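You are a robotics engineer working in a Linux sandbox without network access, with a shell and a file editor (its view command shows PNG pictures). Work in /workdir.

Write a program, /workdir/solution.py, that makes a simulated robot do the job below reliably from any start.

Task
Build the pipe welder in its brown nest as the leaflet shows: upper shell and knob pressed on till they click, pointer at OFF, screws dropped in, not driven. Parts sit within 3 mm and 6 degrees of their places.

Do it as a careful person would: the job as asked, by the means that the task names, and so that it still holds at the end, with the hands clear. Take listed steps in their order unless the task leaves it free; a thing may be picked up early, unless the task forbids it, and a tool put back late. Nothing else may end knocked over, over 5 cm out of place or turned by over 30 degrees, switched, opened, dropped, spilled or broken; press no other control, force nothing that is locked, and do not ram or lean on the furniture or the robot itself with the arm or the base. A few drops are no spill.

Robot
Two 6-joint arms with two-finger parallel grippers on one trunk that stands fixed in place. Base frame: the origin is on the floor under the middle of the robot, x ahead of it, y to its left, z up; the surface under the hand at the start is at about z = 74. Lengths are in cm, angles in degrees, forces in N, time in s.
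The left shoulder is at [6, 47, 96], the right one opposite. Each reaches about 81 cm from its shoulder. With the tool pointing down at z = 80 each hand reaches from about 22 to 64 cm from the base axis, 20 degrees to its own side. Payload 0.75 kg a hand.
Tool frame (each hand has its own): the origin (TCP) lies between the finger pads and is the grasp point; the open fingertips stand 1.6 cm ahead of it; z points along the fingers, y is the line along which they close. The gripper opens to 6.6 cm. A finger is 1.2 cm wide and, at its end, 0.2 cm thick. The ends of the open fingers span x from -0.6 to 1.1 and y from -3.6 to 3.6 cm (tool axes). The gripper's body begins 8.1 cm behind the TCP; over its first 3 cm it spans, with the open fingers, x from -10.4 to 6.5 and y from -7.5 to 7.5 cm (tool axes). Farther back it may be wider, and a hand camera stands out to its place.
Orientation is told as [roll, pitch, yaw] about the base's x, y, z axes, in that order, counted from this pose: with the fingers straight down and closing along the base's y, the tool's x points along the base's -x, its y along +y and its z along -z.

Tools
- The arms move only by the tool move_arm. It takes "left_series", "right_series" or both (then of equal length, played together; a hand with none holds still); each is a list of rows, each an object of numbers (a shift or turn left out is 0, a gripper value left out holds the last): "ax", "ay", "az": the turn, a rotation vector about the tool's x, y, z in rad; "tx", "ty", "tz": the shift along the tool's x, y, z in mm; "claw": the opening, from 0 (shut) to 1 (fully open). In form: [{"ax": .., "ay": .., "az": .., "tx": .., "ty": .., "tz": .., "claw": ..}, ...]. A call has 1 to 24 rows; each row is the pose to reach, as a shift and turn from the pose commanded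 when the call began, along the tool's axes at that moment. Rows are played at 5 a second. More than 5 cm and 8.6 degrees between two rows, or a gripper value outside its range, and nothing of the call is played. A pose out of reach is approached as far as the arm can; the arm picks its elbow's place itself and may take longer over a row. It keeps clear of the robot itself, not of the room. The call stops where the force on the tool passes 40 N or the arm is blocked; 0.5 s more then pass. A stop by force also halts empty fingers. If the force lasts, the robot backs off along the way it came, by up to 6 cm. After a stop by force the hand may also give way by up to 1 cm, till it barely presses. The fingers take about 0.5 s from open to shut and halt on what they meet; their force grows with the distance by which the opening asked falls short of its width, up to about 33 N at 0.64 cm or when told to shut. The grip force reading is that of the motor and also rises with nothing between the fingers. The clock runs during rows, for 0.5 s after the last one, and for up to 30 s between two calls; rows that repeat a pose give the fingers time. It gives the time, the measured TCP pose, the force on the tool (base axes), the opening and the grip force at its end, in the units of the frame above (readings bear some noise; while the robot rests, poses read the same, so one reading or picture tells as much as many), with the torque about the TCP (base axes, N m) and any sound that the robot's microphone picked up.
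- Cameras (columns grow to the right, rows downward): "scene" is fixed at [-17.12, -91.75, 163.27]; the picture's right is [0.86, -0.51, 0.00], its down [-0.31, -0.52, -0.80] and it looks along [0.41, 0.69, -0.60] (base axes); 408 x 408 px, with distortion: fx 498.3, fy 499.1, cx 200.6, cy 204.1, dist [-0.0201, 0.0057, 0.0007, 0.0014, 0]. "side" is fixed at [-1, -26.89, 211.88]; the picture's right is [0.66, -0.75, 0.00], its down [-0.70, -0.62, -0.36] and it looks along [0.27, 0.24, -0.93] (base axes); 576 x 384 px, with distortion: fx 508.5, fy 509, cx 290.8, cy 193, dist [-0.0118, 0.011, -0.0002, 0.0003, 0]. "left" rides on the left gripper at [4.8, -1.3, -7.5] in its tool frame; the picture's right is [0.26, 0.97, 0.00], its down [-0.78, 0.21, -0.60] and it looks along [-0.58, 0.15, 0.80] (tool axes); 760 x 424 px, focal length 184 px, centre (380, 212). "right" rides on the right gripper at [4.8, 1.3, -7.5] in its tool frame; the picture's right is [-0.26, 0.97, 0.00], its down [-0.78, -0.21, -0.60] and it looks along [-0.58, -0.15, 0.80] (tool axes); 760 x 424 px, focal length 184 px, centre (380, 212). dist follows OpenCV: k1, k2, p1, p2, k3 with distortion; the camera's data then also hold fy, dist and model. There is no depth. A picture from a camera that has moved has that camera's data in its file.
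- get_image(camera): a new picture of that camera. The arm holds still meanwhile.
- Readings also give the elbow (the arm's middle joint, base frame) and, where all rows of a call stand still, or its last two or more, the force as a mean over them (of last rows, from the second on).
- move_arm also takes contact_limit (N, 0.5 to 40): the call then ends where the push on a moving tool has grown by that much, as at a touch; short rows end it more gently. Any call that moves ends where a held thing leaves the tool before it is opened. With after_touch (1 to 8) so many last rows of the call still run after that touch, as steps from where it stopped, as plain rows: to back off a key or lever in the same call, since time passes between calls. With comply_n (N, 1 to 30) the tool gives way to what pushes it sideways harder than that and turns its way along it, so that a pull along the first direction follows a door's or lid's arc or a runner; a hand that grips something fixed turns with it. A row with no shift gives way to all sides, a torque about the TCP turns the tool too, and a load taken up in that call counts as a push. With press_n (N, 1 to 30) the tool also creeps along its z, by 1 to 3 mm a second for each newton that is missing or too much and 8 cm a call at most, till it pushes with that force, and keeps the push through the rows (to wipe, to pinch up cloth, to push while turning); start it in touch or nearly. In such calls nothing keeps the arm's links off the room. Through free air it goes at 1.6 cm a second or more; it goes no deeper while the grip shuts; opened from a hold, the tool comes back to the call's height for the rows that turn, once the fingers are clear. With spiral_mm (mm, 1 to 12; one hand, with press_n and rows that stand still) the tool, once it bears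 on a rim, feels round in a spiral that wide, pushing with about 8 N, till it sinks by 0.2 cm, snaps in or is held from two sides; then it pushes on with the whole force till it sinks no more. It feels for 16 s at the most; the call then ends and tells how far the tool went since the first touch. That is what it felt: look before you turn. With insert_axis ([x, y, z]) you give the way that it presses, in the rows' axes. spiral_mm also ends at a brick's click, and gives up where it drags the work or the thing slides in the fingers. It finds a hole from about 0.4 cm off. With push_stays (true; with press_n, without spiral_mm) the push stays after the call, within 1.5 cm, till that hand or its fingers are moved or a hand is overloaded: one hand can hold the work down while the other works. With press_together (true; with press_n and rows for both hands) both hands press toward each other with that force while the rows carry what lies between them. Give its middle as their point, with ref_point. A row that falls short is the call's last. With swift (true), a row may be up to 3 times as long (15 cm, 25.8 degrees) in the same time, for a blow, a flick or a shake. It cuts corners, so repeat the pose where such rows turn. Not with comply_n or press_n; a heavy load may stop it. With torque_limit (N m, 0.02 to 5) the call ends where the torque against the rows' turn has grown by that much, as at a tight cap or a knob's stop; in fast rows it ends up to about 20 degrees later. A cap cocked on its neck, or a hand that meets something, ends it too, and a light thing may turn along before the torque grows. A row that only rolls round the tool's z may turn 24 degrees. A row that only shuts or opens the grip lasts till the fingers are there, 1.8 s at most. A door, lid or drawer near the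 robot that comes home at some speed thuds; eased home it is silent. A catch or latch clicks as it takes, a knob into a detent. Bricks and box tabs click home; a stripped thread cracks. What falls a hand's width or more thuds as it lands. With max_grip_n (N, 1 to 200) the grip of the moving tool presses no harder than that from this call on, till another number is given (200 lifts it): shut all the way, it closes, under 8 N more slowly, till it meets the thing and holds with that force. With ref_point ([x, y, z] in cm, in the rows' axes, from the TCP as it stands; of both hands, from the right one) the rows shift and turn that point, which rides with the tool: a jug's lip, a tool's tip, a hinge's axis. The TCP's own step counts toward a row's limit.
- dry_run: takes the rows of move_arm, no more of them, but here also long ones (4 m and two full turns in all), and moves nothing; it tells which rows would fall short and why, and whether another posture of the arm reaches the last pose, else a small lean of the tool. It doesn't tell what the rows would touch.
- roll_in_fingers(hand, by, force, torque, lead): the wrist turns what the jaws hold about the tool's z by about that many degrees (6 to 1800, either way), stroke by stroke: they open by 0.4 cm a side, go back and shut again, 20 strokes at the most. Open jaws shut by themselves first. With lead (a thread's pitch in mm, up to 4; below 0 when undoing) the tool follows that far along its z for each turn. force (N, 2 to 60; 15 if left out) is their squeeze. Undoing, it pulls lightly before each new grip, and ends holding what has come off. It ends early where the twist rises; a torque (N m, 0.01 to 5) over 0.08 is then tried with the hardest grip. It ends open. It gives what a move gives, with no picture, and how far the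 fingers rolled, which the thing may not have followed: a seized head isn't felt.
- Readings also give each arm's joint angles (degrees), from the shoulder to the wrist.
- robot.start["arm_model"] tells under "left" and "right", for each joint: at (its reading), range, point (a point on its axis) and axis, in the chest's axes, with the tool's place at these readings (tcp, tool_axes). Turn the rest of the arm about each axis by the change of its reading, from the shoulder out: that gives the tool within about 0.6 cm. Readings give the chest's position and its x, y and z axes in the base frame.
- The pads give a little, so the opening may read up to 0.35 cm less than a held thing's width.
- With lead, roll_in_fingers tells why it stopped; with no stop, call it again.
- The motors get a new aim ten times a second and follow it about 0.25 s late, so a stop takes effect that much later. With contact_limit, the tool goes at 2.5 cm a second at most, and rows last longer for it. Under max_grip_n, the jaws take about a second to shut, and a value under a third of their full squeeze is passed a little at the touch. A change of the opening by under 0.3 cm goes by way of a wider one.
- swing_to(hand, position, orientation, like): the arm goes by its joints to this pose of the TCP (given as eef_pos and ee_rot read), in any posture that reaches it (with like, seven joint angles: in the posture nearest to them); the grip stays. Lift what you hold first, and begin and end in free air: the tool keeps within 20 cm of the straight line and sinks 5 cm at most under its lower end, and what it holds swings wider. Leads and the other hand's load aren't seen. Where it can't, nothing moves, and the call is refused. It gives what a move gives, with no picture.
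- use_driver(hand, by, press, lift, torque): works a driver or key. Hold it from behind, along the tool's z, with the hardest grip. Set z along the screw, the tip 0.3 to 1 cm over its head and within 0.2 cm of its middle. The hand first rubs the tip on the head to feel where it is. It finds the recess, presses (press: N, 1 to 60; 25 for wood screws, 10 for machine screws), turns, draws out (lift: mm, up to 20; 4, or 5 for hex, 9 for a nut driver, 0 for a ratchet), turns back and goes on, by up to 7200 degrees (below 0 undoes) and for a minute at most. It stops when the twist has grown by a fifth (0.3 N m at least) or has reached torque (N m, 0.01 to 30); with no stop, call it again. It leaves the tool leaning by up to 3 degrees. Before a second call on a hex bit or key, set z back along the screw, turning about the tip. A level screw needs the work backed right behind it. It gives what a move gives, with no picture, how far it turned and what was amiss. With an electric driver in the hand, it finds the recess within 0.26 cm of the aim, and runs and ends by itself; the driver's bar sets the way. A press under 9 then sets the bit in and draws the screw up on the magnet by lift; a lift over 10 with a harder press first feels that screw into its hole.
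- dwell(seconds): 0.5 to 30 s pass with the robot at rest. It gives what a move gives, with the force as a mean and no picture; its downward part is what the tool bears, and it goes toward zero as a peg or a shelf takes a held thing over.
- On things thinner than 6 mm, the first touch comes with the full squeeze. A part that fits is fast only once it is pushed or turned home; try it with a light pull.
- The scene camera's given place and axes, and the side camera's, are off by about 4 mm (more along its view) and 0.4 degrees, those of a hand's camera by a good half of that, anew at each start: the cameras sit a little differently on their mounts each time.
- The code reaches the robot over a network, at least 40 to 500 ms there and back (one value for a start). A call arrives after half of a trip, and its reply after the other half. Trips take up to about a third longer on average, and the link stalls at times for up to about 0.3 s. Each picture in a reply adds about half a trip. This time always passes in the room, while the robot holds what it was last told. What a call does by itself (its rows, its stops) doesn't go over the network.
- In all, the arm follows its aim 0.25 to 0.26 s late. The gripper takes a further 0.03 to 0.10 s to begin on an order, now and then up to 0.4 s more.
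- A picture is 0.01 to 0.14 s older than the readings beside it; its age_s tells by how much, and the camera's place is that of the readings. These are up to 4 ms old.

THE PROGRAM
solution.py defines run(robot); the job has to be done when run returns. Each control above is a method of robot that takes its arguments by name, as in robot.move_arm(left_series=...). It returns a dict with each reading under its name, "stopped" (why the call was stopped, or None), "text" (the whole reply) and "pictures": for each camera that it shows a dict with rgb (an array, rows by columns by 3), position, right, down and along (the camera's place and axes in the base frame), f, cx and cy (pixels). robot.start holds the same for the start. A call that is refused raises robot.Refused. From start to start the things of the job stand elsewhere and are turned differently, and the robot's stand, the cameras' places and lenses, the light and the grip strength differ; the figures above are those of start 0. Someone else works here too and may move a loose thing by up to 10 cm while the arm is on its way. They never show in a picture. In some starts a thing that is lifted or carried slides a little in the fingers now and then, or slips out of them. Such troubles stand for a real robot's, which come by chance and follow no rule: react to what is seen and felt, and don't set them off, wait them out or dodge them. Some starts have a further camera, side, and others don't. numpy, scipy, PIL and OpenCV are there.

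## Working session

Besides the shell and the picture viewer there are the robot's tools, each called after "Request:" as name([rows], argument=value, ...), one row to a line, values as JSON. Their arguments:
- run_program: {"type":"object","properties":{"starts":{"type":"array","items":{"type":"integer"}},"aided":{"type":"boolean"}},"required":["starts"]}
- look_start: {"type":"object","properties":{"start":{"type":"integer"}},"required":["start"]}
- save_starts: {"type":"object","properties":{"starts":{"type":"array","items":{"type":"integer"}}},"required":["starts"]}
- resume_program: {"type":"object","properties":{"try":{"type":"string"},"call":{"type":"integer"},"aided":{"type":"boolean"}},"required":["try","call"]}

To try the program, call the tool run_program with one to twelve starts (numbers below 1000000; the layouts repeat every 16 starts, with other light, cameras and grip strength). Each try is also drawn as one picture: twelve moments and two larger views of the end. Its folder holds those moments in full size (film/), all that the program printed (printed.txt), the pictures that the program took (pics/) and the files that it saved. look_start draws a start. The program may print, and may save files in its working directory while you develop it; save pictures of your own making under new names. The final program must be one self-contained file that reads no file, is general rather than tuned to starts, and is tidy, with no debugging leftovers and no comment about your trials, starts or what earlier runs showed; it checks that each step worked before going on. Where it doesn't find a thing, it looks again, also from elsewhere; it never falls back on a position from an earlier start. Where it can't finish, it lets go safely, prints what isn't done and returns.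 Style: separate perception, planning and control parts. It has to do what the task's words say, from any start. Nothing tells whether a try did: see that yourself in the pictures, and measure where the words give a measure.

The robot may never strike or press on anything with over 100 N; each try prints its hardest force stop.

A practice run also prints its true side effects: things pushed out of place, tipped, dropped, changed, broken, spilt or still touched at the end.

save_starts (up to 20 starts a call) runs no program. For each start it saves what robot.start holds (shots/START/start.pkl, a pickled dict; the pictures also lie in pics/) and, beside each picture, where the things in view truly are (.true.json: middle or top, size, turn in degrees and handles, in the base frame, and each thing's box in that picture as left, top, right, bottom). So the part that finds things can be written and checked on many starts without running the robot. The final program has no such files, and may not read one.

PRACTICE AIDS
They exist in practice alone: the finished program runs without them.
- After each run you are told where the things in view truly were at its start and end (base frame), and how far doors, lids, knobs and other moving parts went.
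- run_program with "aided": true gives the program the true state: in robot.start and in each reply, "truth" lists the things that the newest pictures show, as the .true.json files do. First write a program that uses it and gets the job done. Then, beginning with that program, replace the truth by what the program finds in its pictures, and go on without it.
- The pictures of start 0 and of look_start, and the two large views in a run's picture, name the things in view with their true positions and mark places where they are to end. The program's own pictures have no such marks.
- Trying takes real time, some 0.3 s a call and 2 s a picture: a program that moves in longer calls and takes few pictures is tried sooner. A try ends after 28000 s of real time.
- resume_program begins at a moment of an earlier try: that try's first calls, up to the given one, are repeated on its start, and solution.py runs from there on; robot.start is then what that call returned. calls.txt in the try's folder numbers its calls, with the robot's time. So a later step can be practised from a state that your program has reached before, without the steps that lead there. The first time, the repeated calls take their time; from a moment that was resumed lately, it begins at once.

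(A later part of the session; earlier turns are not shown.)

```bash
cd /workdir; cat src/db_evidence.py src/e_kinematics.py src/f_eye.py
```

```text
def mismatch(rgb, colour, dimmest, brightest, palest, tolerance):
    """How badly pixels fit a colour, from 0 to 1, when that may show dimmer, brighter or paler."""
    colour = np.asarray(colour, np.float32)
    level, own_level = rgb.mean(-1), colour.mean(-1) + 1e-3
    tint, own_tint = rgb - level[..., None], colour - own_level[..., None]
    strength = np.einsum("...k,...k->...", own_tint, own_tint) + 1e-3
    light = np.clip(level / own_level, dimmest, brightest)
    share = np.clip(np.einsum("...k,...k->...", tint, own_tint) / strength, palest * light, 1.15 * light)
    tint = tint - share[..., None] * own_tint
    spread = 4 + tolerance * (0.1 * level + light * np.sqrt(strength))
    misses = np.einsum("...k,...k->...", tint, tint) / spread ** 2 + ((level - light * own_level) / (4 + 0.04 * level)) ** 2
    return np.minimum(misses / 9, 1)


class Evidence:
    """A view with its light evened out, and how little each of its pixels looks like the bare ground."""

    def __init__(self, view, ground):
        self.view = view
        expected, walls = ground.picture(view)
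        known, self.valid = expected.any(2), view.hidden == 0
        expected = np.where(known[..., None], cv2.GaussianBlur(expected, (0, 0), 0.7), np.float32(BENCH))
        rgb = cv2.GaussianBlur(view.rgb.astype(np.float32), (0, 0), 0.6)
        sample = (known & self.valid)[::4, ::4]
        if sample.any():
            rgb /= np.median((rgb / (expected + 1))[::4, ::4][sample], axis=0) + 0.01
        ratio = rgb[::4, ::4].mean(2) / (expected[::4, ::4].mean(2) + 1)
        weight = sample * (1 - mismatch(rgb[::4, ::4], expected[::4, ::4], 0.5, 1.4, 0.6, 0.1)) + np.float32(0.02)
        light = cv2.GaussianBlur(weight * np.where(weight > 0.1, ratio, 1), (0, 0), 5) / cv2.GaussianBlur(weight, (0, 0), 5)
        rgb /= cv2.resize(light, rgb.shape[1::-1])[..., None]
        dimmest = 0.8 - 0.55 * cv2.dilate(walls.astype(np.uint8), np.ones((7, 7), np.uint8)).astype(np.float32)
        surprise = np.min([mismatch(rgb, np.roll(expected, shift, (0, 1)), dimmest, 1.05, 0.72, 0.1)
                           for shift in ((0, 0), (1, 1), (1, -1), (-1, 1), (-1, -1))], 0)
        self.rgb, self.surprise = rgb.astype(np.float16), np.where(known, surprise, 0.6).astype(np.float16)

    def hide(self, solid, margin):
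        self.valid &= self.view.mask(solid, margin) == 0

    def gain(self, where, colour):
        """How much better than the ground a part's colour explains some pixels, from -1 to 1."""
        rgb = self.rgb[where].astype(np.float32)
        misses = mismatch(rgb, colour, 0.6, 1.25 + 30 / np.mean(colour), 0.45, 0.17)
        return (self.surprise[where] - PART_HANDICAP - (1 - PART_HANDICAP) * misses) * self.valid[where]

    def worth(self, points):
        """The pixels of some points, and how well the view shows them."""
        view = self.view
        pixels, sight = view.project(points), view.eye - points
        columns, rows = np.moveaxis(np.clip(np.rint(pixels), 0, view.size - 1).astype(int), -1, 0)
        distance = np.linalg.norm(sight, axis=-1)
        shown = view.usable(pixels) & self.valid[rows, columns] & (view.local(points)[..., 2] > 2)
        return (rows, columns), shown * (sight[..., 2].clip(0) / distance * 20 / distance) ** 2


PART_HANDICAP = 0.12


class Patch:
    """The piece of a view round a point, against which poses of parts are scored by their colours."""

    def __init__(self, evidence, point, radius):
        self.evidence, self.view = evidence, evidence.view
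        depth = self.view.local(point)[2]
        self.pixel_area = depth ** 3 / length(point - self.view.eye) / self.view.focal.prod()
        corners = self.view.project(point + radius * np.array(list(itertools.product((-1, 1), (-1, 1), (-0.4, 0.6)))))
        self.low, self.high = (np.clip(edge, 0, self.view.size).astype(int) for edge in (corners.min(0), corners.max(0)))
        self._gains = {}

    def gains(self, colour):
        if colour not in self._gains:
            window = np.s_[self.low[1]:self.high[1], self.low[0]:self.high[0]]
            self._gains[colour] = np.pad(self.evidence.gain(window, colour), 1)
        return self._gains[colour]

    def scores(self, solid, shifts, others=None, samples=500):
        """For each shift of a solid, the area that it explains better than the ground; and its area in view."""
        view = self.view
        corners = view.project(solid.corners())
        low, high = np.maximum(corners.min(0), self.low), np.minimum(corners.max(0), self.high)
        if (high <= low).any():
            return np.zeros(len(shifts)), 0.0
        stride = max(0.7, np.sqrt((high - low).prod() / samples))
        pixels = np.stack(np.meshgrid(*[np.arange(a + stride / 2, b, stride) for a, b in zip(low, high)]), -1).reshape(-1, 2)
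        faces, _ = cast(solid if others is None else solid + others, view.eye, view.rays(pixels))
        own = (faces >= 0) & (faces < len(solid.faces))
        pixels, faces = pixels[own], faces[own]
        centre = solid.corners().mean(0)
        moves = view.project(centre + shifts) - view.project(centre) - self.low + 1
        colours = solid.colours[faces] * np.where(solid.normals[faces, 2:] > 0.5, 1.0, 0.6)
        totals = np.zeros(len(shifts))
        for colour in set(map(tuple, colours)):
            gains = self.gains(colour)
            cells = np.clip(np.rint(pixels[(colours == colour).all(1), None] + moves), 0, np.array(gains.shape[::-1]) - 1)
            totals += gains[cells[..., 1].astype(int), cells[..., 0].astype(int)].sum(0)
        area = stride ** 2 * self.pixel_area
        return totals * area, view.usable(pixels).sum() * area


def grid_of_shifts(reach, step):
    steps = np.arange(-round(reach / step), round(reach / step) + 1) * step
    return np.array([(x, y, 0) for x in steps for y in steps])


class Finding:
    """A pose of a part. score is the area that it explains, in square cm; quality is that as a share."""

    def __init__(self, name, fit, score, quality):
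        self.name, self.fit, self.place, self.score, self.quality = name, fit, fit.place, score, quality


class Spot:
    """A point on the bench where something lies, with the views that show it best."""

    def __init__(self, point, evidences, ground, backdrop, radius, count=3):
        self.point, self.ground, self.backdrop = point, ground, backdrop
        ring = point + np.r_[[(0, 0, 0)], np.c_[circle(0, 0, 0.45 * radius, 6), np.ones(6)]]
        worths = [(evidence.worth(ring)[1], evidence) for evidence in evidences]
        worths = sorted([(worth.mean() * (worth > 0).mean() ** 2, evidence) for worth, evidence in worths],
                        key=lambda item: -item[0])
        self.patches = [Patch(evidence, point, 1.6 * radius) for worth, evidence in worths[:count]
                        if worth > 0.12 * worths[0][0]]

    def best_shift(self, kind, place, shifts, samples=500):
        totals, areas = zip(*[patch.scores(kind.shape.moved(place), shifts, None, samples) for patch in self.patches])
        totals = np.mean(totals, 0)
        return float(totals.max()), shifted(place, shifts[totals.argmax()]), float(np.mean(areas))

    def rest(self, kind, rotation, point, bias=(0, 0, 0)):
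        return settle(kind, shifted(rotation, point - apply(rotation, kind.middle)), self.ground, np.asarray(bias))

    def identify(self, name, lying=True):
        """The pose of a part that explains the spot best."""
        kind = KINDS[name]
        wide, fine = (grid_of_shifts(4.0, 0.5), grid_of_shifts(0.6, 0.2)) if kind.big else (
            grid_of_shifts(1.2, 0.2), grid_of_shifts(0.3, 0.1))
        rough = []
        for number, (side, turns) in enumerate(kind.sides() if lying else kind.sides()[:1]):
            for yaw in np.arange(0, 360 / turns, 12 if kind.big else 20):
                rotation = turn("z", yaw) @ side
                flat = shifted(rotation, self.point - apply(rotation, kind.middle))
                flat = shifted(flat, (self.point[2] - SPOT_HEIGHT - apply(flat, kind.skin)[:, 2].min()) * UP)
                score, place, _ = self.best_shift(kind, flat, wide, 300)
                rough.append((score * (LYING if number else 1), number, rotation, apply(place, kind.middle)))
        rough.sort(key=lambda item: -item[0])
        kept = [item for rank, item in enumerate(rough) if item[0] > 0.6 * rough[0][0] and
                sum(other[1] == item[1] for other in rough[:rank]) < (2 if item[1] else 6)][:12] or rough[:1]
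        findings = []
        for _, number, rotation, point in kept:
            starts = []
            for bias in np.r_[[(0, 0, 0)], np.c_[circle(0, 0, 0.25 * kind.radius, 4), np.zeros(4)]]:
                place = self.rest(kind, rotation, point, bias)
                if all(angle_between(place, other) > 4 for other in starts):
                    starts.append(place)
            place = max((self.best_shift(kind, start, fine) for start in starts), key=lambda item: item[0])[1]
            findings.append(self.refine(name, place, angle_between(place, rotation) > 1.5, LYING if number else 1))
        return max(findings, key=lambda finding: finding.score)

    def refine(self, name, place, tipped, likelihood=1.0):
        kind = KINDS[name]
        loose = (4 if kind.big else 8) if tipped else 0.7
        prior = carried(belief([0.4, 0.4, 0.15 if tipped else 0.04], [loose, loose, 10]),
                        place[:3, 3] - apply(place, kind.middle))
        fit = Fit([patch.view for patch in self.patches], kind.shape, place, prior, self.backdrop,
                  (10, 6, 3, 2) if kind.big else (4, 3, 2), 5.0 if kind.big else 2.5)
        score, _, area = self.best_shift(kind, fit.place, np.zeros((1, 3)), 1500)
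        finding = Finding(name, fit, likelihood * (max(score, 0) + 0.15 * area) * fit.support, score / max(area, 0.1))
        finding.area = area
        return finding


SPOT_HEIGHT, LYING = 0.6, 0.92


class Stock:
    """Finds the loose parts in some views."""

    CELL = 0.25

    def __init__(self, scene, views, names):
        fixed = [(BENCH_TOP + STATION).moved(scene.station)] + scene.solids(without=names)
        self.scene, self.ground = scene, Relief(scene.station, fixed)
        self.backdrop = join([BENCH_TOP.moved(scene.station), PLATES.moved(scene.station)])
        self.evidences = [Evidence(view, self.ground) for view in views]
        x, y = np.meshgrid(np.arange(-58, 48, self.CELL), np.arange(-21, 38, self.CELL))
        self.points = apply(scene.station, np.stack([x, y, 0 * x], -1))
        below = self.ground.height(self.points.reshape(-1, 3), 0.0)[0].reshape(x.shape)
        self.points[..., 2] += cv2.morphologyEx(below, cv2.MORPH_OPEN, np.ones((11, 11), np.uint8)) + SPOT_HEIGHT

    def hide(self, solid, margin=3):
        for evidence in self.evidences:
            evidence.hide(solid, margin)

    def chart(self, colours):
        """For each point of the bench, how clearly the views show one of some colours there."""
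        total, weight = np.zeros(self.points.shape[:2]), 0.05
        for evidence in self.evidences:
            (rows, columns), worth = evidence.worth(self.points)
            odd = (evidence.surprise[rows, columns] > 0.15) & (worth > 0)
            where = rows[odd], columns[odd]
            total[odd] += worth[odd] * np.max([evidence.gain(where, shade * np.array(colour)).clip(0)
                                               for colour in colours for shade in (1.0, 0.6)], 0)
            weight = weight + worth
        return total / weight

    def peaks(self, name, count, near=None, reach=0.0):
        """The points at which a part's colours show best."""
        kind = KINDS[name]
        chart = cv2.GaussianBlur(self.chart(kind.colours), (0, 0), 0.28 * kind.radius / self.CELL)
        if near is not None:
            chart[np.linalg.norm(self.points - near, axis=2) > reach] = 0
        found = []
        while len(found) < count and chart.max() > (0.02 if not found else max(0.02, 0.12 * found[0][0])):
            point = self.points[np.unravel_index(chart.argmax(), chart.shape)]
            found.append((chart.max(), point))
            chart[np.linalg.norm(self.points - point, axis=2) < 1.1 * kind.radius] = 0
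        return found

    def spot(self, point, radius):
        return Spot(point, self.evidences, self.ground, self.backdrop, radius)
# ======================================================================================
# Control: the arms
# ======================================================================================

DOWN = np.diag([-1.0, 1.0, -1.0, 1.0])


def about_y(angle):
    c, s = np.cos(angle), np.sin(angle)
    return np.array([[c, 0, s], [0, 1, 0], [-s, 0, c]])


def about_z(angle):
    c, s = np.cos(angle), np.sin(angle)
    return np.array([[c, -s, 0], [s, c, 0], [0, 0, 1]])


class Chain:
    """An arm's kinematics. Joints, in degrees: waist, shoulder, elbow, forearm roll, wrist, spin."""

    MARGINS = np.array([5, 1.5, 5, 10, 4, 8])

    def __init__(self, model, chest):
        points = np.array(model["point"]) + np.round(chest)
        self.shoulder = points[1]
        upper = points[3] - points[1]
        self.upper, self.fore = length(upper), length(points[5] - points[3])
        self.hand = length(np.array(model["tcp"]) + np.round(chest) - points[5])
        self.crook = np.arctan2(length(upper[:2]), upper[2]) - np.radians(model["at"][1])
        self.limits = np.array(model["range"])[[0, 1, 3, 4, 5, 6]]

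    def frames(self, joints):
        """The tool's pose, and a point on and the direction of each joint's axis."""
        q = np.radians(joints)
        waist = about_z(q[0])
        elbow = self.shoulder + self.upper * (waist @ about_y(q[1] + self.crook))[:, 2]
        fore = waist @ about_y(q[1] + q[2])
        wrist = elbow + self.fore * fore[:, 2]
        rolled = fore @ about_z(q[3])
        tool = rolled @ about_y(q[4]) @ about_z(q[5])
        points = np.array([self.shoulder, self.shoulder, elbow, wrist, wrist, wrist])
        axes = np.array([UP, waist[:, 1], waist[:, 1], fore[:, 2], rolled[:, 1], tool[:, 2]])
        return pose(wrist + self.hand * tool[:, 2], tool), points, axes

    def forward(self, joints):
        return self.frames(joints)[0]

    def jacobian(self, joints):
        """The tool's shift (cm) and turn (rad) for one degree of each joint."""
        tool, points, axes = self.frames(joints)
        return np.radians(np.vstack([np.cross(axes, tool[:3, 3] - points).T, axes.T]))

    def stretch(self, tool):
        """How much nearer than its full reach the wrist stays to the shoulder."""
        return self.upper + self.fore - length(tool[:3, 3] - self.hand * tool[:3, 2] - self.shoulder)

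    def solve(self, tool):
        """The joints that give a pose; for a pose out of reach, those of the stretched arm."""
        wrist = tool[:3, 3] - self.hand * tool[:3, 2] - self.shoulder
        cosine = (wrist @ wrist - self.upper ** 2 - self.fore ** 2) / (2 * self.upper * self.fore)
        bend = np.arccos(np.clip(cosine, -1, 1))
        waist = np.arctan2(wrist[1], wrist[0])
        upper = np.arctan2(length(wrist[:2]), wrist[2]) - np.arctan2(
            self.fore * np.sin(bend), self.upper + self.fore * np.cos(bend))
        rest = (about_z(waist) @ about_y(upper + bend)).T @ tool[:3, :3]
        return np.degrees([waist, upper - self.crook, bend + self.crook, np.arctan2(rest[1, 2], rest[0, 2]),
                           np.arccos(np.clip(rest[2, 2], -1, 1)), np.arctan2(rest[2, 1], -rest[2, 0])])

    def reaches(self, tool, spare=0.8):
        """Whether a pose lies well inside the arm's range."""
        joints = self.solve(tool)
        inside = (joints > self.limits[:, 0] + self.MARGINS).all() and (joints < self.limits[:, 1] - self.MARGINS).all()
        return bool(inside and self.stretch(tool) > spare and joints[4] > 15 and abs(joints[3]) < 100)

    def bearing(self, point):
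        return float(np.degrees(np.arctan2(point[1] - self.shoulder[1], point[0] - self.shoulder[0])))


class Calibration:
    """Where a hand truly is for a reading of its motors, as learned from its pictures.

    The unknowns are six joint offsets, a shift and two tilts of the shoulder, and a shift of the fingers.
    """

    SPREAD = np.array([2.0, 0.4, 0.5, 2.5, 2.0, 3.5, 1.5, 1.5, 0.3, 0.1, 0.1, 0.06, 0.06, 0.08])
    SCATTER = np.linalg.inv(belief(0.03, 0.04))

    def __init__(self, chain):
        self.chain = chain
        self.state, self.covariance = np.zeros(len(self.SPREAD)), np.diag(self.SPREAD ** 2)
        self.sightings = []

    def base(self):
        tilt = spin(np.radians(np.r_[self.state[9:11], 0]))
        return pose(self.chain.shoulder + self.state[6:9], tilt) @ pose(-self.chain.shoulder)

    def tool(self, joints):
        return self.base() @ self.chain.forward(joints + self.state[:6]) @ pose(self.state[11:])

    def joints(self, tool):
        return self.chain.solve(inverse(self.base()) @ tool @ pose(-self.state[11:])) - self.state[:6]

    def effects(self, joints):
        """The tool's pose, and how each unknown nudges it."""
        tool = self.tool(joints)
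        tilts = np.radians(np.c_[np.cross(np.eye(3)[:2], tool[:3, 3] - self.chain.shoulder), np.eye(3)[:2]]).T
        return tool, np.hstack([self.chain.jacobian(joints + self.state[:6]), np.eye(6)[:, :3], tilts,
                                np.eye(6)[:, :3] @ tool[:3, :3]])

    def doubt(self, joints):
        """The covariance of the tool's pose."""
        effects = self.effects(joints)[1]
        return effects @ self.covariance @ effects.T + self.SCATTER

    def learn(self, joints, tool, information):
        """Takes in a pose that a picture showed, and solves anew; sightings that disagree count less."""
        weight = np.linalg.inv(np.linalg.inv(information + 1e-6 * np.eye(6)) + self.SCATTER)
        self.sightings = self.sightings[:20] + self.sightings[20:][-19:] + [(joints, tool, weight)]
        for attempt in range(3 if len(self.sightings) < 6 else 1):
            total = np.diag(self.SPREAD ** -2.0)
            pull = -total @ self.state
            for joints, seen, weight in self.sightings:
                expected, effects = self.effects(joints)
                miss = difference(expected, seen)
                trust = 1 if len(self.sightings) < 6 and attempt == 0 else 1 / (1 + miss @ weight @ miss / 40)
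                total = total + trust * effects.T @ weight @ effects
                pull = pull + trust * effects.T @ weight @ miss
            self.covariance = np.linalg.inv(total)
            self.state = self.state + self.covariance @ pull


class HandCamera:
    """A hand's camera: it finds its own place on the hand from the fingers, and the hand's from landmarks."""

    RAIL_ROW = 362

    def __init__(self, picture, read_pose, calibration):
        self.calibration = calibration
        self.told_mount = inverse(read_pose) @ View(picture).camera
        self.mount = self.told_mount
        self.mount_belief = belief([0.2, 0.2, 0.45], 0.15, self.mount)
        self.mount_views = 0

    def learn_mount(self, picture, gap):
        """Corrects the camera's place on the hand by the outline of the fingers."""
        view = View(picture, pose(rotation=self.mount[:3, :3]))
        view.hidden[335:] = 1
        shape = fingers(gap).at(*-self.mount[:3, 3])
        depths, reaches = ((0,), (3, 2)) if self.mount_views else ((-0.6, -0.3, 0, 0.3, 0.6), (20, 12, 7, 4, 2))
        fit = max((Fit([view], shape, pose(depth * self.mount[:3, 2]), self.mount_belief, None, reaches, 6.0, pose())
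                   for depth in depths), key=lambda found: found.support)
        if fit.support > 0.3:
            self.mount = inverse(fit.place @ pose(-self.mount[:3, 3])) @ view.camera
            self.mount_belief = fit.information
            self.mount_views += 1
        return fit.support

    def view(self, picture, gap):
        """A view that stands where the calibration expects it, with the fingers masked."""
        joints = self.calibration.chain.solve(View(picture).camera @ inverse(self.told_mount))
        tool = self.calibration.tool(joints)
        view = View(picture, tool @ self.mount)
        view.joints, view.tool = joints, tool
        view.hidden[self.RAIL_ROW:] = 1
        view.cover(fingers(gap).moved(tool), 2)
        return view

    def locate(self, view, landmarks, place, ground):
        """Moves a view to where the landmarks show it to be, and lets the calibration learn from that."""
        doubt = self.calibration.doubt(view.joints)
        prior = carried(np.linalg.inv(doubt), place[:3, 3] - view.tool[:3, 3])
        blur = view.focal[0] * (np.sqrt(np.trace(doubt[3:, 3:])) + np.sqrt(np.trace(doubt[:3, :3])) / 18)
        starts, reaches, spacing = [place], (3, 2), 4.0
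        if blur > 3:
            reaches, spacing = (8, 5, 3, 2), 5.0
        if blur > 8:
            rolls = [view.tool @ turn("z", angle) @ inverse(view.tool) for angle in (-8, -4, 0, 4, 8)]
            starts, reaches = [slide(view, landmarks, roll @ place, 26, ground, 6.0)[0] for roll in rolls], (14,) + reaches
        fit = max((Fit([view], landmarks, start, prior, ground, reaches, spacing, place) for start in starts),
                  key=lambda found: found.support)
        if fit.support > 0.4 and fit.count > (250 if blur > 8 else 60):
            correction = place @ inverse(fit.place)
            view.tool, view.camera = correction @ view.tool, correction @ view.camera
            self.calibration.learn(view.joints, view.tool,
                                   carried(fit.information - prior, view.tool[:3, 3] - place[:3, 3]))
        return fit
```

```bash
cd /workdir; cat src/g_arm.py src/h_plan.py
```

```text
FULL_GAP = 6.6
TIP = np.array([TIP_X, 0.0, TIP_Z])


class Arm:
    """Moves a hand to true poses, allowing for the sag and the friction of its joints."""

    def __init__(self, robot, side):
        self.robot, self.side = robot, side
        self.chain = Chain(robot.start["arm_model"][side], robot.start["chest position"])
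        self.calibration = Calibration(self.chain)
        self._take(robot.start)
        self.camera = HandCamera(robot.start["pictures"][side], self.read_pose, self.calibration)
        self.heading = np.zeros(6)
        self.trim = np.zeros(3)
        self.aim, self.aim_lost = self._command(self.joints, self.heading), True

    def _take(self, reply):
        angles = Rotation.from_euler("xyz", reply[self.side + "_ee_rot"], degrees=True)
        self.read_pose = pose(reply[self.side + "_eef_pos"], angles.as_matrix()) @ DOWN
        self.joints = self.chain.solve(self.read_pose)
        self.gap = reply[self.side + "_finger_gap"]
        self.force = np.array(reply[self.side + "_contact_force"])
        self.reply = reply

    @property
    def tool(self):
        return self.calibration.tool(self.joints)

    def _slack(self, joints):
        """How far each joint sags from its command, and how far friction holds it to either side of that."""
        tool, points, _ = self.chain.frames(joints)
        outward = about_z(np.radians(joints[0]))[:, 0]
        elbow, wrist, hand = (np.array([points[2], points[3], tool[:3, 3]]) - points[0]) @ outward / 50
        sag = np.array([0, 0.38 * elbow + 0.66 * wrist + 0.33 * hand, 1.0 * (wrist - elbow) + 0.2 * (hand - elbow),
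                        0, 0.6 * (hand - wrist) - 0.12, 0])
        return sag, np.array([0.17, 0.3, 0.25, 0.15, 0.28, 0.2]) + 0.45 * np.abs(sag)

    def _command(self, joints, heading):
        """The pose to command so that joints moving with a heading (-1 to 1 each) come to these angles."""
        sag, friction = self._slack(joints)
        return shifted(self.chain.forward(joints - sag + heading * friction), self.trim)

    def _send(self, aims, gap=None, **options):
        """Plays commanded poses. Tells whether the call ran to its end."""
        steps, last = [], self.aim
        for aim in aims:
            count = int(max(length(aim[:3, 3] - last[:3, 3]) / 4.8, angle_between(last, aim) / 8.3)) + 1
            steps += [blend(last, aim, (k + 1) / count) for k in range(count)]
            last = aim
        for first in range(0, len(steps), 24):
            rows = []
            for aim in steps[first:first + 24]:
                step = inverse(self.aim) @ aim
                rows.append(dict(zip(("tx", "ty", "tz", "ax", "ay", "az"),
                                     np.r_[10 * step[:3, 3], spin_vector(step)].tolist())))
                if gap is not None:
                    rows[-1]["claw"] = float(np.clip(gap / FULL_GAP, 0, 1))
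            self._take(self.robot.move_arm(**{self.side + "_series": rows}, **options))
            self.aim = aim
            if self.reply["stopped"]:
                self.forget_aim()
                return False
        return True

    def forget_aim(self):
        """After a stop, the robot takes the measured pose as its command."""
        self.heading, self.trim = np.zeros(6), np.zeros(3)
        self.aim = self.read_pose

    def _follow(self, path, gap=None, **options):
        """Leads the joints through a list of angles."""
        aims, last = [], self.joints
        for joints in path:
            self.heading = np.clip(self.heading + (joints - last) / 0.15, -1, 1)
            aims.append(self._command(joints, self.heading))
            last = joints
        return self._send(aims, gap, **options)

    def _line(self, start, end, step):
        """The joints along a straight line of the tool; it slows down toward its end."""
        count = int(max(length(end[:3, 3] - start[:3, 3]) / step, angle_between(start, end) / 6)) + 1
        shares = np.r_[np.arange(1, count), count - 0.35, count] / count
        return [self.calibration.joints(blend(start, end, share)) for share in shares]

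    def glide(self, *tools, step=2.0, gap=None, **options):
        """Moves in straight lines through tool poses, by about step cm in a row."""
        path, last = [], self.tool
        for tool in tools:
            path += self._line(last, tool, step)
            last = tool
        return self._follow(path, gap, **options)

    def _swing(self, start, end):
        """The joints along the way that turns them all evenly."""
        samples = [self.chain.forward(start + (end - start) * share) for share in np.linspace(0, 1, 9)]
        count = int(sum(max(length(b[:3, 3] - a[:3, 3]) / 4.0, angle_between(a, b) / 7.5)
                        for a, b in zip(samples, samples[1:]))) + 1
        return [start + (end - start) * share for share in np.r_[0.4, np.arange(1, count), count - 0.35, count] / count]

    def travel(self, tool, gap=None, cruise=0.0):
        """Moves through free air to a tool pose, crossing over with the fingertips no lower than a height."""
        if self.aim_lost:
            self.find_aim()
        self.trim = np.zeros(3)
        start = self.tool
        rise, over = (shifted(end, max(0.0, cruise - apply(end, TIP)[2]) * UP) for end in (start, tool))
        path = self._line(start, rise, 2.5)[:-2] + [self.calibration.joints(rise)]
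        path += self._swing(path[-1], self.calibration.joints(over))
        if over[2, 3] > tool[2, 3] + 0.01:
            path += self._line(over, tool, 2.5)
        arrived = self._follow(path, gap)
        if arrived:
            sag, friction = self._slack(self.joints)
            lag = np.clip(self.joints - self.chain.solve(self.aim), sag - friction - 0.3, sag + friction + 0.3)
            self.aim = self.chain.forward(self.joints - lag)
        return arrived

    def find_aim(self):
        """Gives the arm a known command again. The hand has to be in free air."""
        aim = self._command(self.joints, np.zeros(6))
        angles = Rotation.from_matrix((aim @ DOWN)[:3, :3]).as_euler("xyz", degrees=True)
        self._take(self.robot.swing_to(hand=self.side, position=aim[:3, 3].tolist(), orientation=angles.tolist(),
                                       like=self.reply[self.side + "_joint angles"]))
        self.aim, self.aim_lost = aim, False

    def feel(self, direction, force, rows=3, **options):
        """Lets the robot press along a direction by itself."""
        before, axis = self.read_pose, self.aim[:3, :3].T @ direction
        self._take(self.robot.move_arm(**{self.side + "_series": [{}] * rows}, press_n=force,
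                                       insert_axis=axis.tolist(), **options))
        self.aim = shifted(self.aim, self.read_pose[:3, 3] - before[:3, 3])
        self.aim_lost = True

    def push(self, *shifts, gap=None, **options):
        """Shifts the command as it stands by each of some vectors in turn, one in a row."""
        return self._send([shifted(self.aim, shift) for shift in shifts], gap, **options)

    def sweep(self, *shifts):
        """Takes the fingertips to each of some offsets in turn: sideways by the wrist alone, up or down by the arm."""
        wrist = apply(self.aim, [0, 0, -self.chain.hand])
        lever = apply(self.aim, TIP) - wrist
        return self._send([pose(wrist + shift * UP, spin(np.cross(UP, shift) / lever[2])) @ pose(-wrist) @ self.aim
                           for shift in shifts])

    def rise(self, height, gap=None):
        """Lifts the hand straight up, gently at first."""
        start = self.tool
        lifts = [lift for lift in (0.15, 0.35, 0.6, 1.0, 1.6, 2.4, 3.5, 5.0, 7.0) if lift < height] + [height]
        return self._follow([self.calibration.joints(shifted(start, lift * UP)) for lift in lifts], gap)

    def sink(self, depth, step=0.12):
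        """Lowers the command of a hand that last moved down."""
        count = int(abs(depth) / step) + 1
        return self.push(*[-UP * depth * (k + 1) / count for k in range(count)])

    def axes_at(self, tool):
        """Outward from the shoulder, sideways and up, as rows."""
        return about_z(np.radians(self.chain.bearing(tool[:3, 3]))).T

    def home_in(self, tool, point=TIP, across=0.08, along=0.12, tries=4, gap=None):
        """Brings a point of the tool to its place in a pose, always arriving from the same side.

        Returns what is left of the way.
        """
        outward, sideways, _ = self.axes_at(tool)
        side = sideways * (-1 if self.side == "right" else 1)
        for attempt in range(tries):
            run_up = shifted(tool, 0.9 * UP - 0.35 * outward + 0.35 * side)
            path = self._line(self.tool, run_up, 1.5)[:-1]
            path[-1] = self.calibration.joints(run_up)
            path += [self.calibration.joints(shifted(tool, lift * UP + short * (side - outward)))
                     for lift, short in ((0.8, 0.1), (0.65, 0), (0.35, 0), (0.12, 0), (0, 0))]
            self._follow(path, gap)
            miss = apply(tool, point) - apply(self.tool, point)
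            if length(miss[:2]) < across and abs(miss[2]) < along:
                break
            self.trim = self.trim + np.clip(miss, -1, 1) * (1.0 if attempt == 0 else 0.75)
        return miss

    def set_gap(self, gap, **options):
        return self._send([self.aim], gap, **options)

    def look(self):
        """A view from the hand's camera."""
        picture = self.robot.get_image(camera=self.side)["pictures"][self.side]
        return picture, self.camera.view(picture, self.gap)
# ======================================================================================
# Planning: grasps, and ways to bring a part to its seat
# ======================================================================================


def finger_points(gap, thick=True):
    """Points on the fingers, in the tool's frame."""
    rises = np.r_[np.arange(0, 2.5, 0.2), np.arange(2.5, 7.1, 0.75)]
    points = []
    for rise in rises:
        inner, outer = gap / 2 + 0.102 * rise, gap / 2 + 0.2 + 0.43 * min(rise, 5.6)
        xs = np.linspace(-0.13 - 0.365 * rise, 0.84 + (0.2 if rise < 5 else 0.3) * rise, 5 + int(rise))
        points += [(x, sign * y, TIP_Z - rise) for x in xs for y in (inner, outer) for sign in (-1, 1)]
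    return np.array(points)


BODY_POINTS = np.array([(x, y, z) for z in (-8.1, -11.1, -15.0) for x, half in (
    (-10.4, 3.0), (-8.0, 3.0), (-5.5, 3.0), (-3.0, 7.5), (0.0, 7.5), (3.0, 7.5), (4.8, 3.5), (6.5, 3.5))
                        for y in np.linspace(-half, half, 7)])
BODY_GUARD = np.array([(9.1, 0, -9), (-6, 0, -9)] + [(x, side * y, -9) for side in (-1, 1)
                                                     for x, y in ((0, 10.7), (7, 7.5), (-4.5, 7.5))])
STAND_EDGE = 15.2
LEANS = (0, 8, -8, 16, -16, 24, -24, 32, -32, 40, -38, 46, 52)


class Grasp:
    """A way to hold a part: hand is the tool's pose in the part's frame."""

    def __init__(self, rank, point, yaw, width, lean):
        self.rank, self.width, self.lean = rank, width, lean
        self.hand = pose(point) @ turn("z", yaw - 90) @ DOWN @ turn("y", -lean) @ pose(-TIP)


def grasps_of(kind, upright=True):
    leans = LEANS if upright else sorted(set(LEANS) | {90 * side + lean for side in (-1, 1) for lean in LEANS}, key=abs)
    return [Grasp(rank, point, yaw + flip, width, lean)
            for rank, (point, yaw, width) in enumerate(kind.grips) for flip in (0, 180) for lean in leans]


def tool_lean(tool):
    return 180 - lean_of(tool)


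class Judge:
    """Rates poses of a hand among the things on the bench. Lower is better; None means impossible."""

    def __init__(self, relief):
        self.relief = relief
        self._fingers = {}

    def fingers_room(self, tool, gap, margin):
        gap = round(gap, 1)
        if gap not in self._fingers:
            self._fingers[gap] = finger_points(gap)
        return self.relief.room(apply(tool, self._fingers[gap]), margin)

    def reach(self, arm, tool, lift):
        chain = arm.chain
        if chain.stretch(tool) < -1:
            return None
        for height in (lift, 0):
            joints = arm.calibration.joints(shifted(tool, height * UP))
            read = chain.forward(joints)
            if not chain.reaches(read, 0.7) or apply(read, BODY_GUARD)[:, 0].min() < STAND_EDGE:
                return None
        return (2 * max(0.0, 2.5 - chain.stretch(read)) + 1.5 * max(0.0, joints[1] - 65)
                + 0.2 * max(0.0, abs(joints[5]) - 140) + 0.5 * max(0.0, 30 - joints[4]))

    def hand(self, arm, tool, gap, lift, sink=0.0):
        """sink: how much higher than planned the hand may let go."""
        if tool_lean(tool) > 56 or abs(tool[2, 1]) > 0.45:
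            return None
        cost = self.reach(arm, tool, lift)
        if cost is None or self.relief.room(apply(tool, BODY_POINTS), 0.6) < 0.3:
            return None
        for margin, penalty in ((0.4, 0), (0.2, 4), (0.1, 10), (0.0, 25)):
            if self.fingers_room(tool, gap, margin) + sink > 0.02:
                return cost + penalty + 40 * abs(tool[2, 1])
        return None

    def best(self, arm, grasp, places, gap, lift, lean_cost, sink=0.0):
        """The cost and the best of some poses of a part that look alike."""
        rated = []
        for place in places:
            tool = place @ grasp.hand
            cost = self.hand(arm, tool, gap, lift, sink)
            if cost is not None:
                spun = abs(arm.chain.solve(tool)[5])
                rated.append((cost + lean_cost * tool_lean(tool) + 0.01 * spun, place))
        return min(rated, key=lambda item: item[0]) if rated else (None, None)


class Move:
    """One pick and place: the arm, the grasp, and the part's pose before and after."""

    def __init__(self, cost, arm, grasp, start, goal, to_seat):
        self.cost, self.arm, self.grasp, self.start, self.goal, self.to_seat = cost, arm, grasp, start, goal, to_seat


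OPENING, LETTING_GO = 0.9, 0.36


class Planner:
    """Finds the next move for a part: straight to its seat, or to a free spot from which that is easier."""

    def __init__(self, scene, arms, name):
        self.scene, self.arms, self.name, self.kind = scene, arms, name, KINDS[name]
        self.judge = Judge(scene.relief(without=[name]))
        self.place = scene.places[name]
        self.grasps = grasps_of(self.kind, lean_of(self.place) < 45)
        seats = [scene.seat(name) @ twist for twist in self.kind.alike()]
        self.endings = {}
        for arm, grasp in itertools.product(arms, self.grasps):
            cost, goal = self.judge.best(arm, grasp, seats, grasp.width + LETTING_GO, self.kind.entry + 1.5, 0.35,
                                         min(0.3, self.kind.entry / 2))
            if cost is not None:
                self.endings[arm, grasp] = cost + 3 * grasp.rank, goal

    def pick(self, arm, grasp, place):
        return self.judge.best(arm, grasp, [place @ twist for twist in self.kind.alike()],
                               min(grasp.width + OPENING, FULL_GAP), 3.0, 0.2)

    def direct(self, place):
        best = None
        for (arm, grasp), (ending, goal) in sorted(self.endings.items(), key=lambda item: item[1][0]):
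            if best is not None and ending >= best.cost:
                break
            cost, start = self.pick(arm, grasp, place)
            if cost is not None and (best is None or cost + ending < best.cost):
                best = Move(cost + ending, arm, grasp, start, goal, True)
        return best

    def free_spots(self):
        """Upright poses on the bare bench, with room round them; those nearest to the part come first."""
        kind, big = self.kind, self.kind.radius > 4
        faces = kind.shape.faces
        body = np.concatenate([faces.reshape(-1, 3), faces.mean(1)] + [
            faces[:, k] + (faces[:, k - 1] - faces[:, k]) * share for k in range(4) for share in (0.25, 0.5, 0.75)])
        body = np.unique(np.round(body[:, :2] * 2) / 2, axis=0)
        body = np.c_[body, np.zeros(len(body))]
        core = kind.middle * [1, 1, 0] + 0.6 * (body - kind.middle * [1, 1, 0])
        spots = []
        for x, y in itertools.product(np.arange(-36, 39, 2.0), np.arange(-15, 12, 2.0)):
            level = float(self.judge.relief.height(apply(self.scene.station, [[x, y, 0]]), 0.0)[0][0])
            for yaw in range(0, 360, 30) if level < 1.1 else ():
                spot = flat_pose(x, y, level, yaw)
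                points = apply(spot, body)
                spot = self.scene.station @ spot
                if points[:, 1].min() > BENCH_EDGE + 1 and points[:, 0].max() < 40 and \
                        self.judge.relief.room(apply(spot, body), 0.8 if big else 1.8) > -0.1 and \
                        self.judge.relief.height(apply(spot, core if big else 2 * body), 0.0)[0].min() > level - 0.1:
                    spots.append(spot)
        return sorted(spots, key=lambda spot: length(spot[:3, 3] - self.place[:3, 3]))

    def detour(self, to_beat):
        picks = []
        for arm, grasp in itertools.product(self.arms, self.grasps):
            cost, start = self.pick(arm, grasp, self.place)
            if cost is not None:
                picks.append((cost + 3 * grasp.rank, arm, grasp, start))
        picks = sorted(picks, key=lambda item: item[0])[:14]
        if not picks or not self.endings:
            return None
        best, floor = None, DETOUR + picks[0][0] + min(cost for cost, _ in self.endings.values())
        if floor >= to_beat:
            return None
        for spot in self.free_spots():
            way = 0.05 * length(spot[:3, 3] - self.place[:3, 3])
            if floor + way + 2 >= to_beat:
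                break
            moves = []
            for picking, arm, grasp, start in picks:
                cost, _ = self.judge.best(arm, grasp, [spot], min(grasp.width + OPENING, FULL_GAP), 3.0, 0.2)
                if cost is not None:
                    moves.append(Move(DETOUR + way + picking + cost, arm, grasp, start, spot, False))
            move = min(moves, key=lambda found: found.cost, default=None)
            onward = self.direct(spot) if move is not None and move.cost < to_beat else None
            if onward is not None and move.cost + onward.cost < to_beat:
                best, to_beat = move, move.cost + onward.cost
                best.cost = to_beat
        return best

    def next_move(self):
        direct = self.direct(self.place)
        return self.detour(np.inf if direct is None else direct.cost) or direct


DETOUR = 20.0
BENCH_EDGE = -19.0
```

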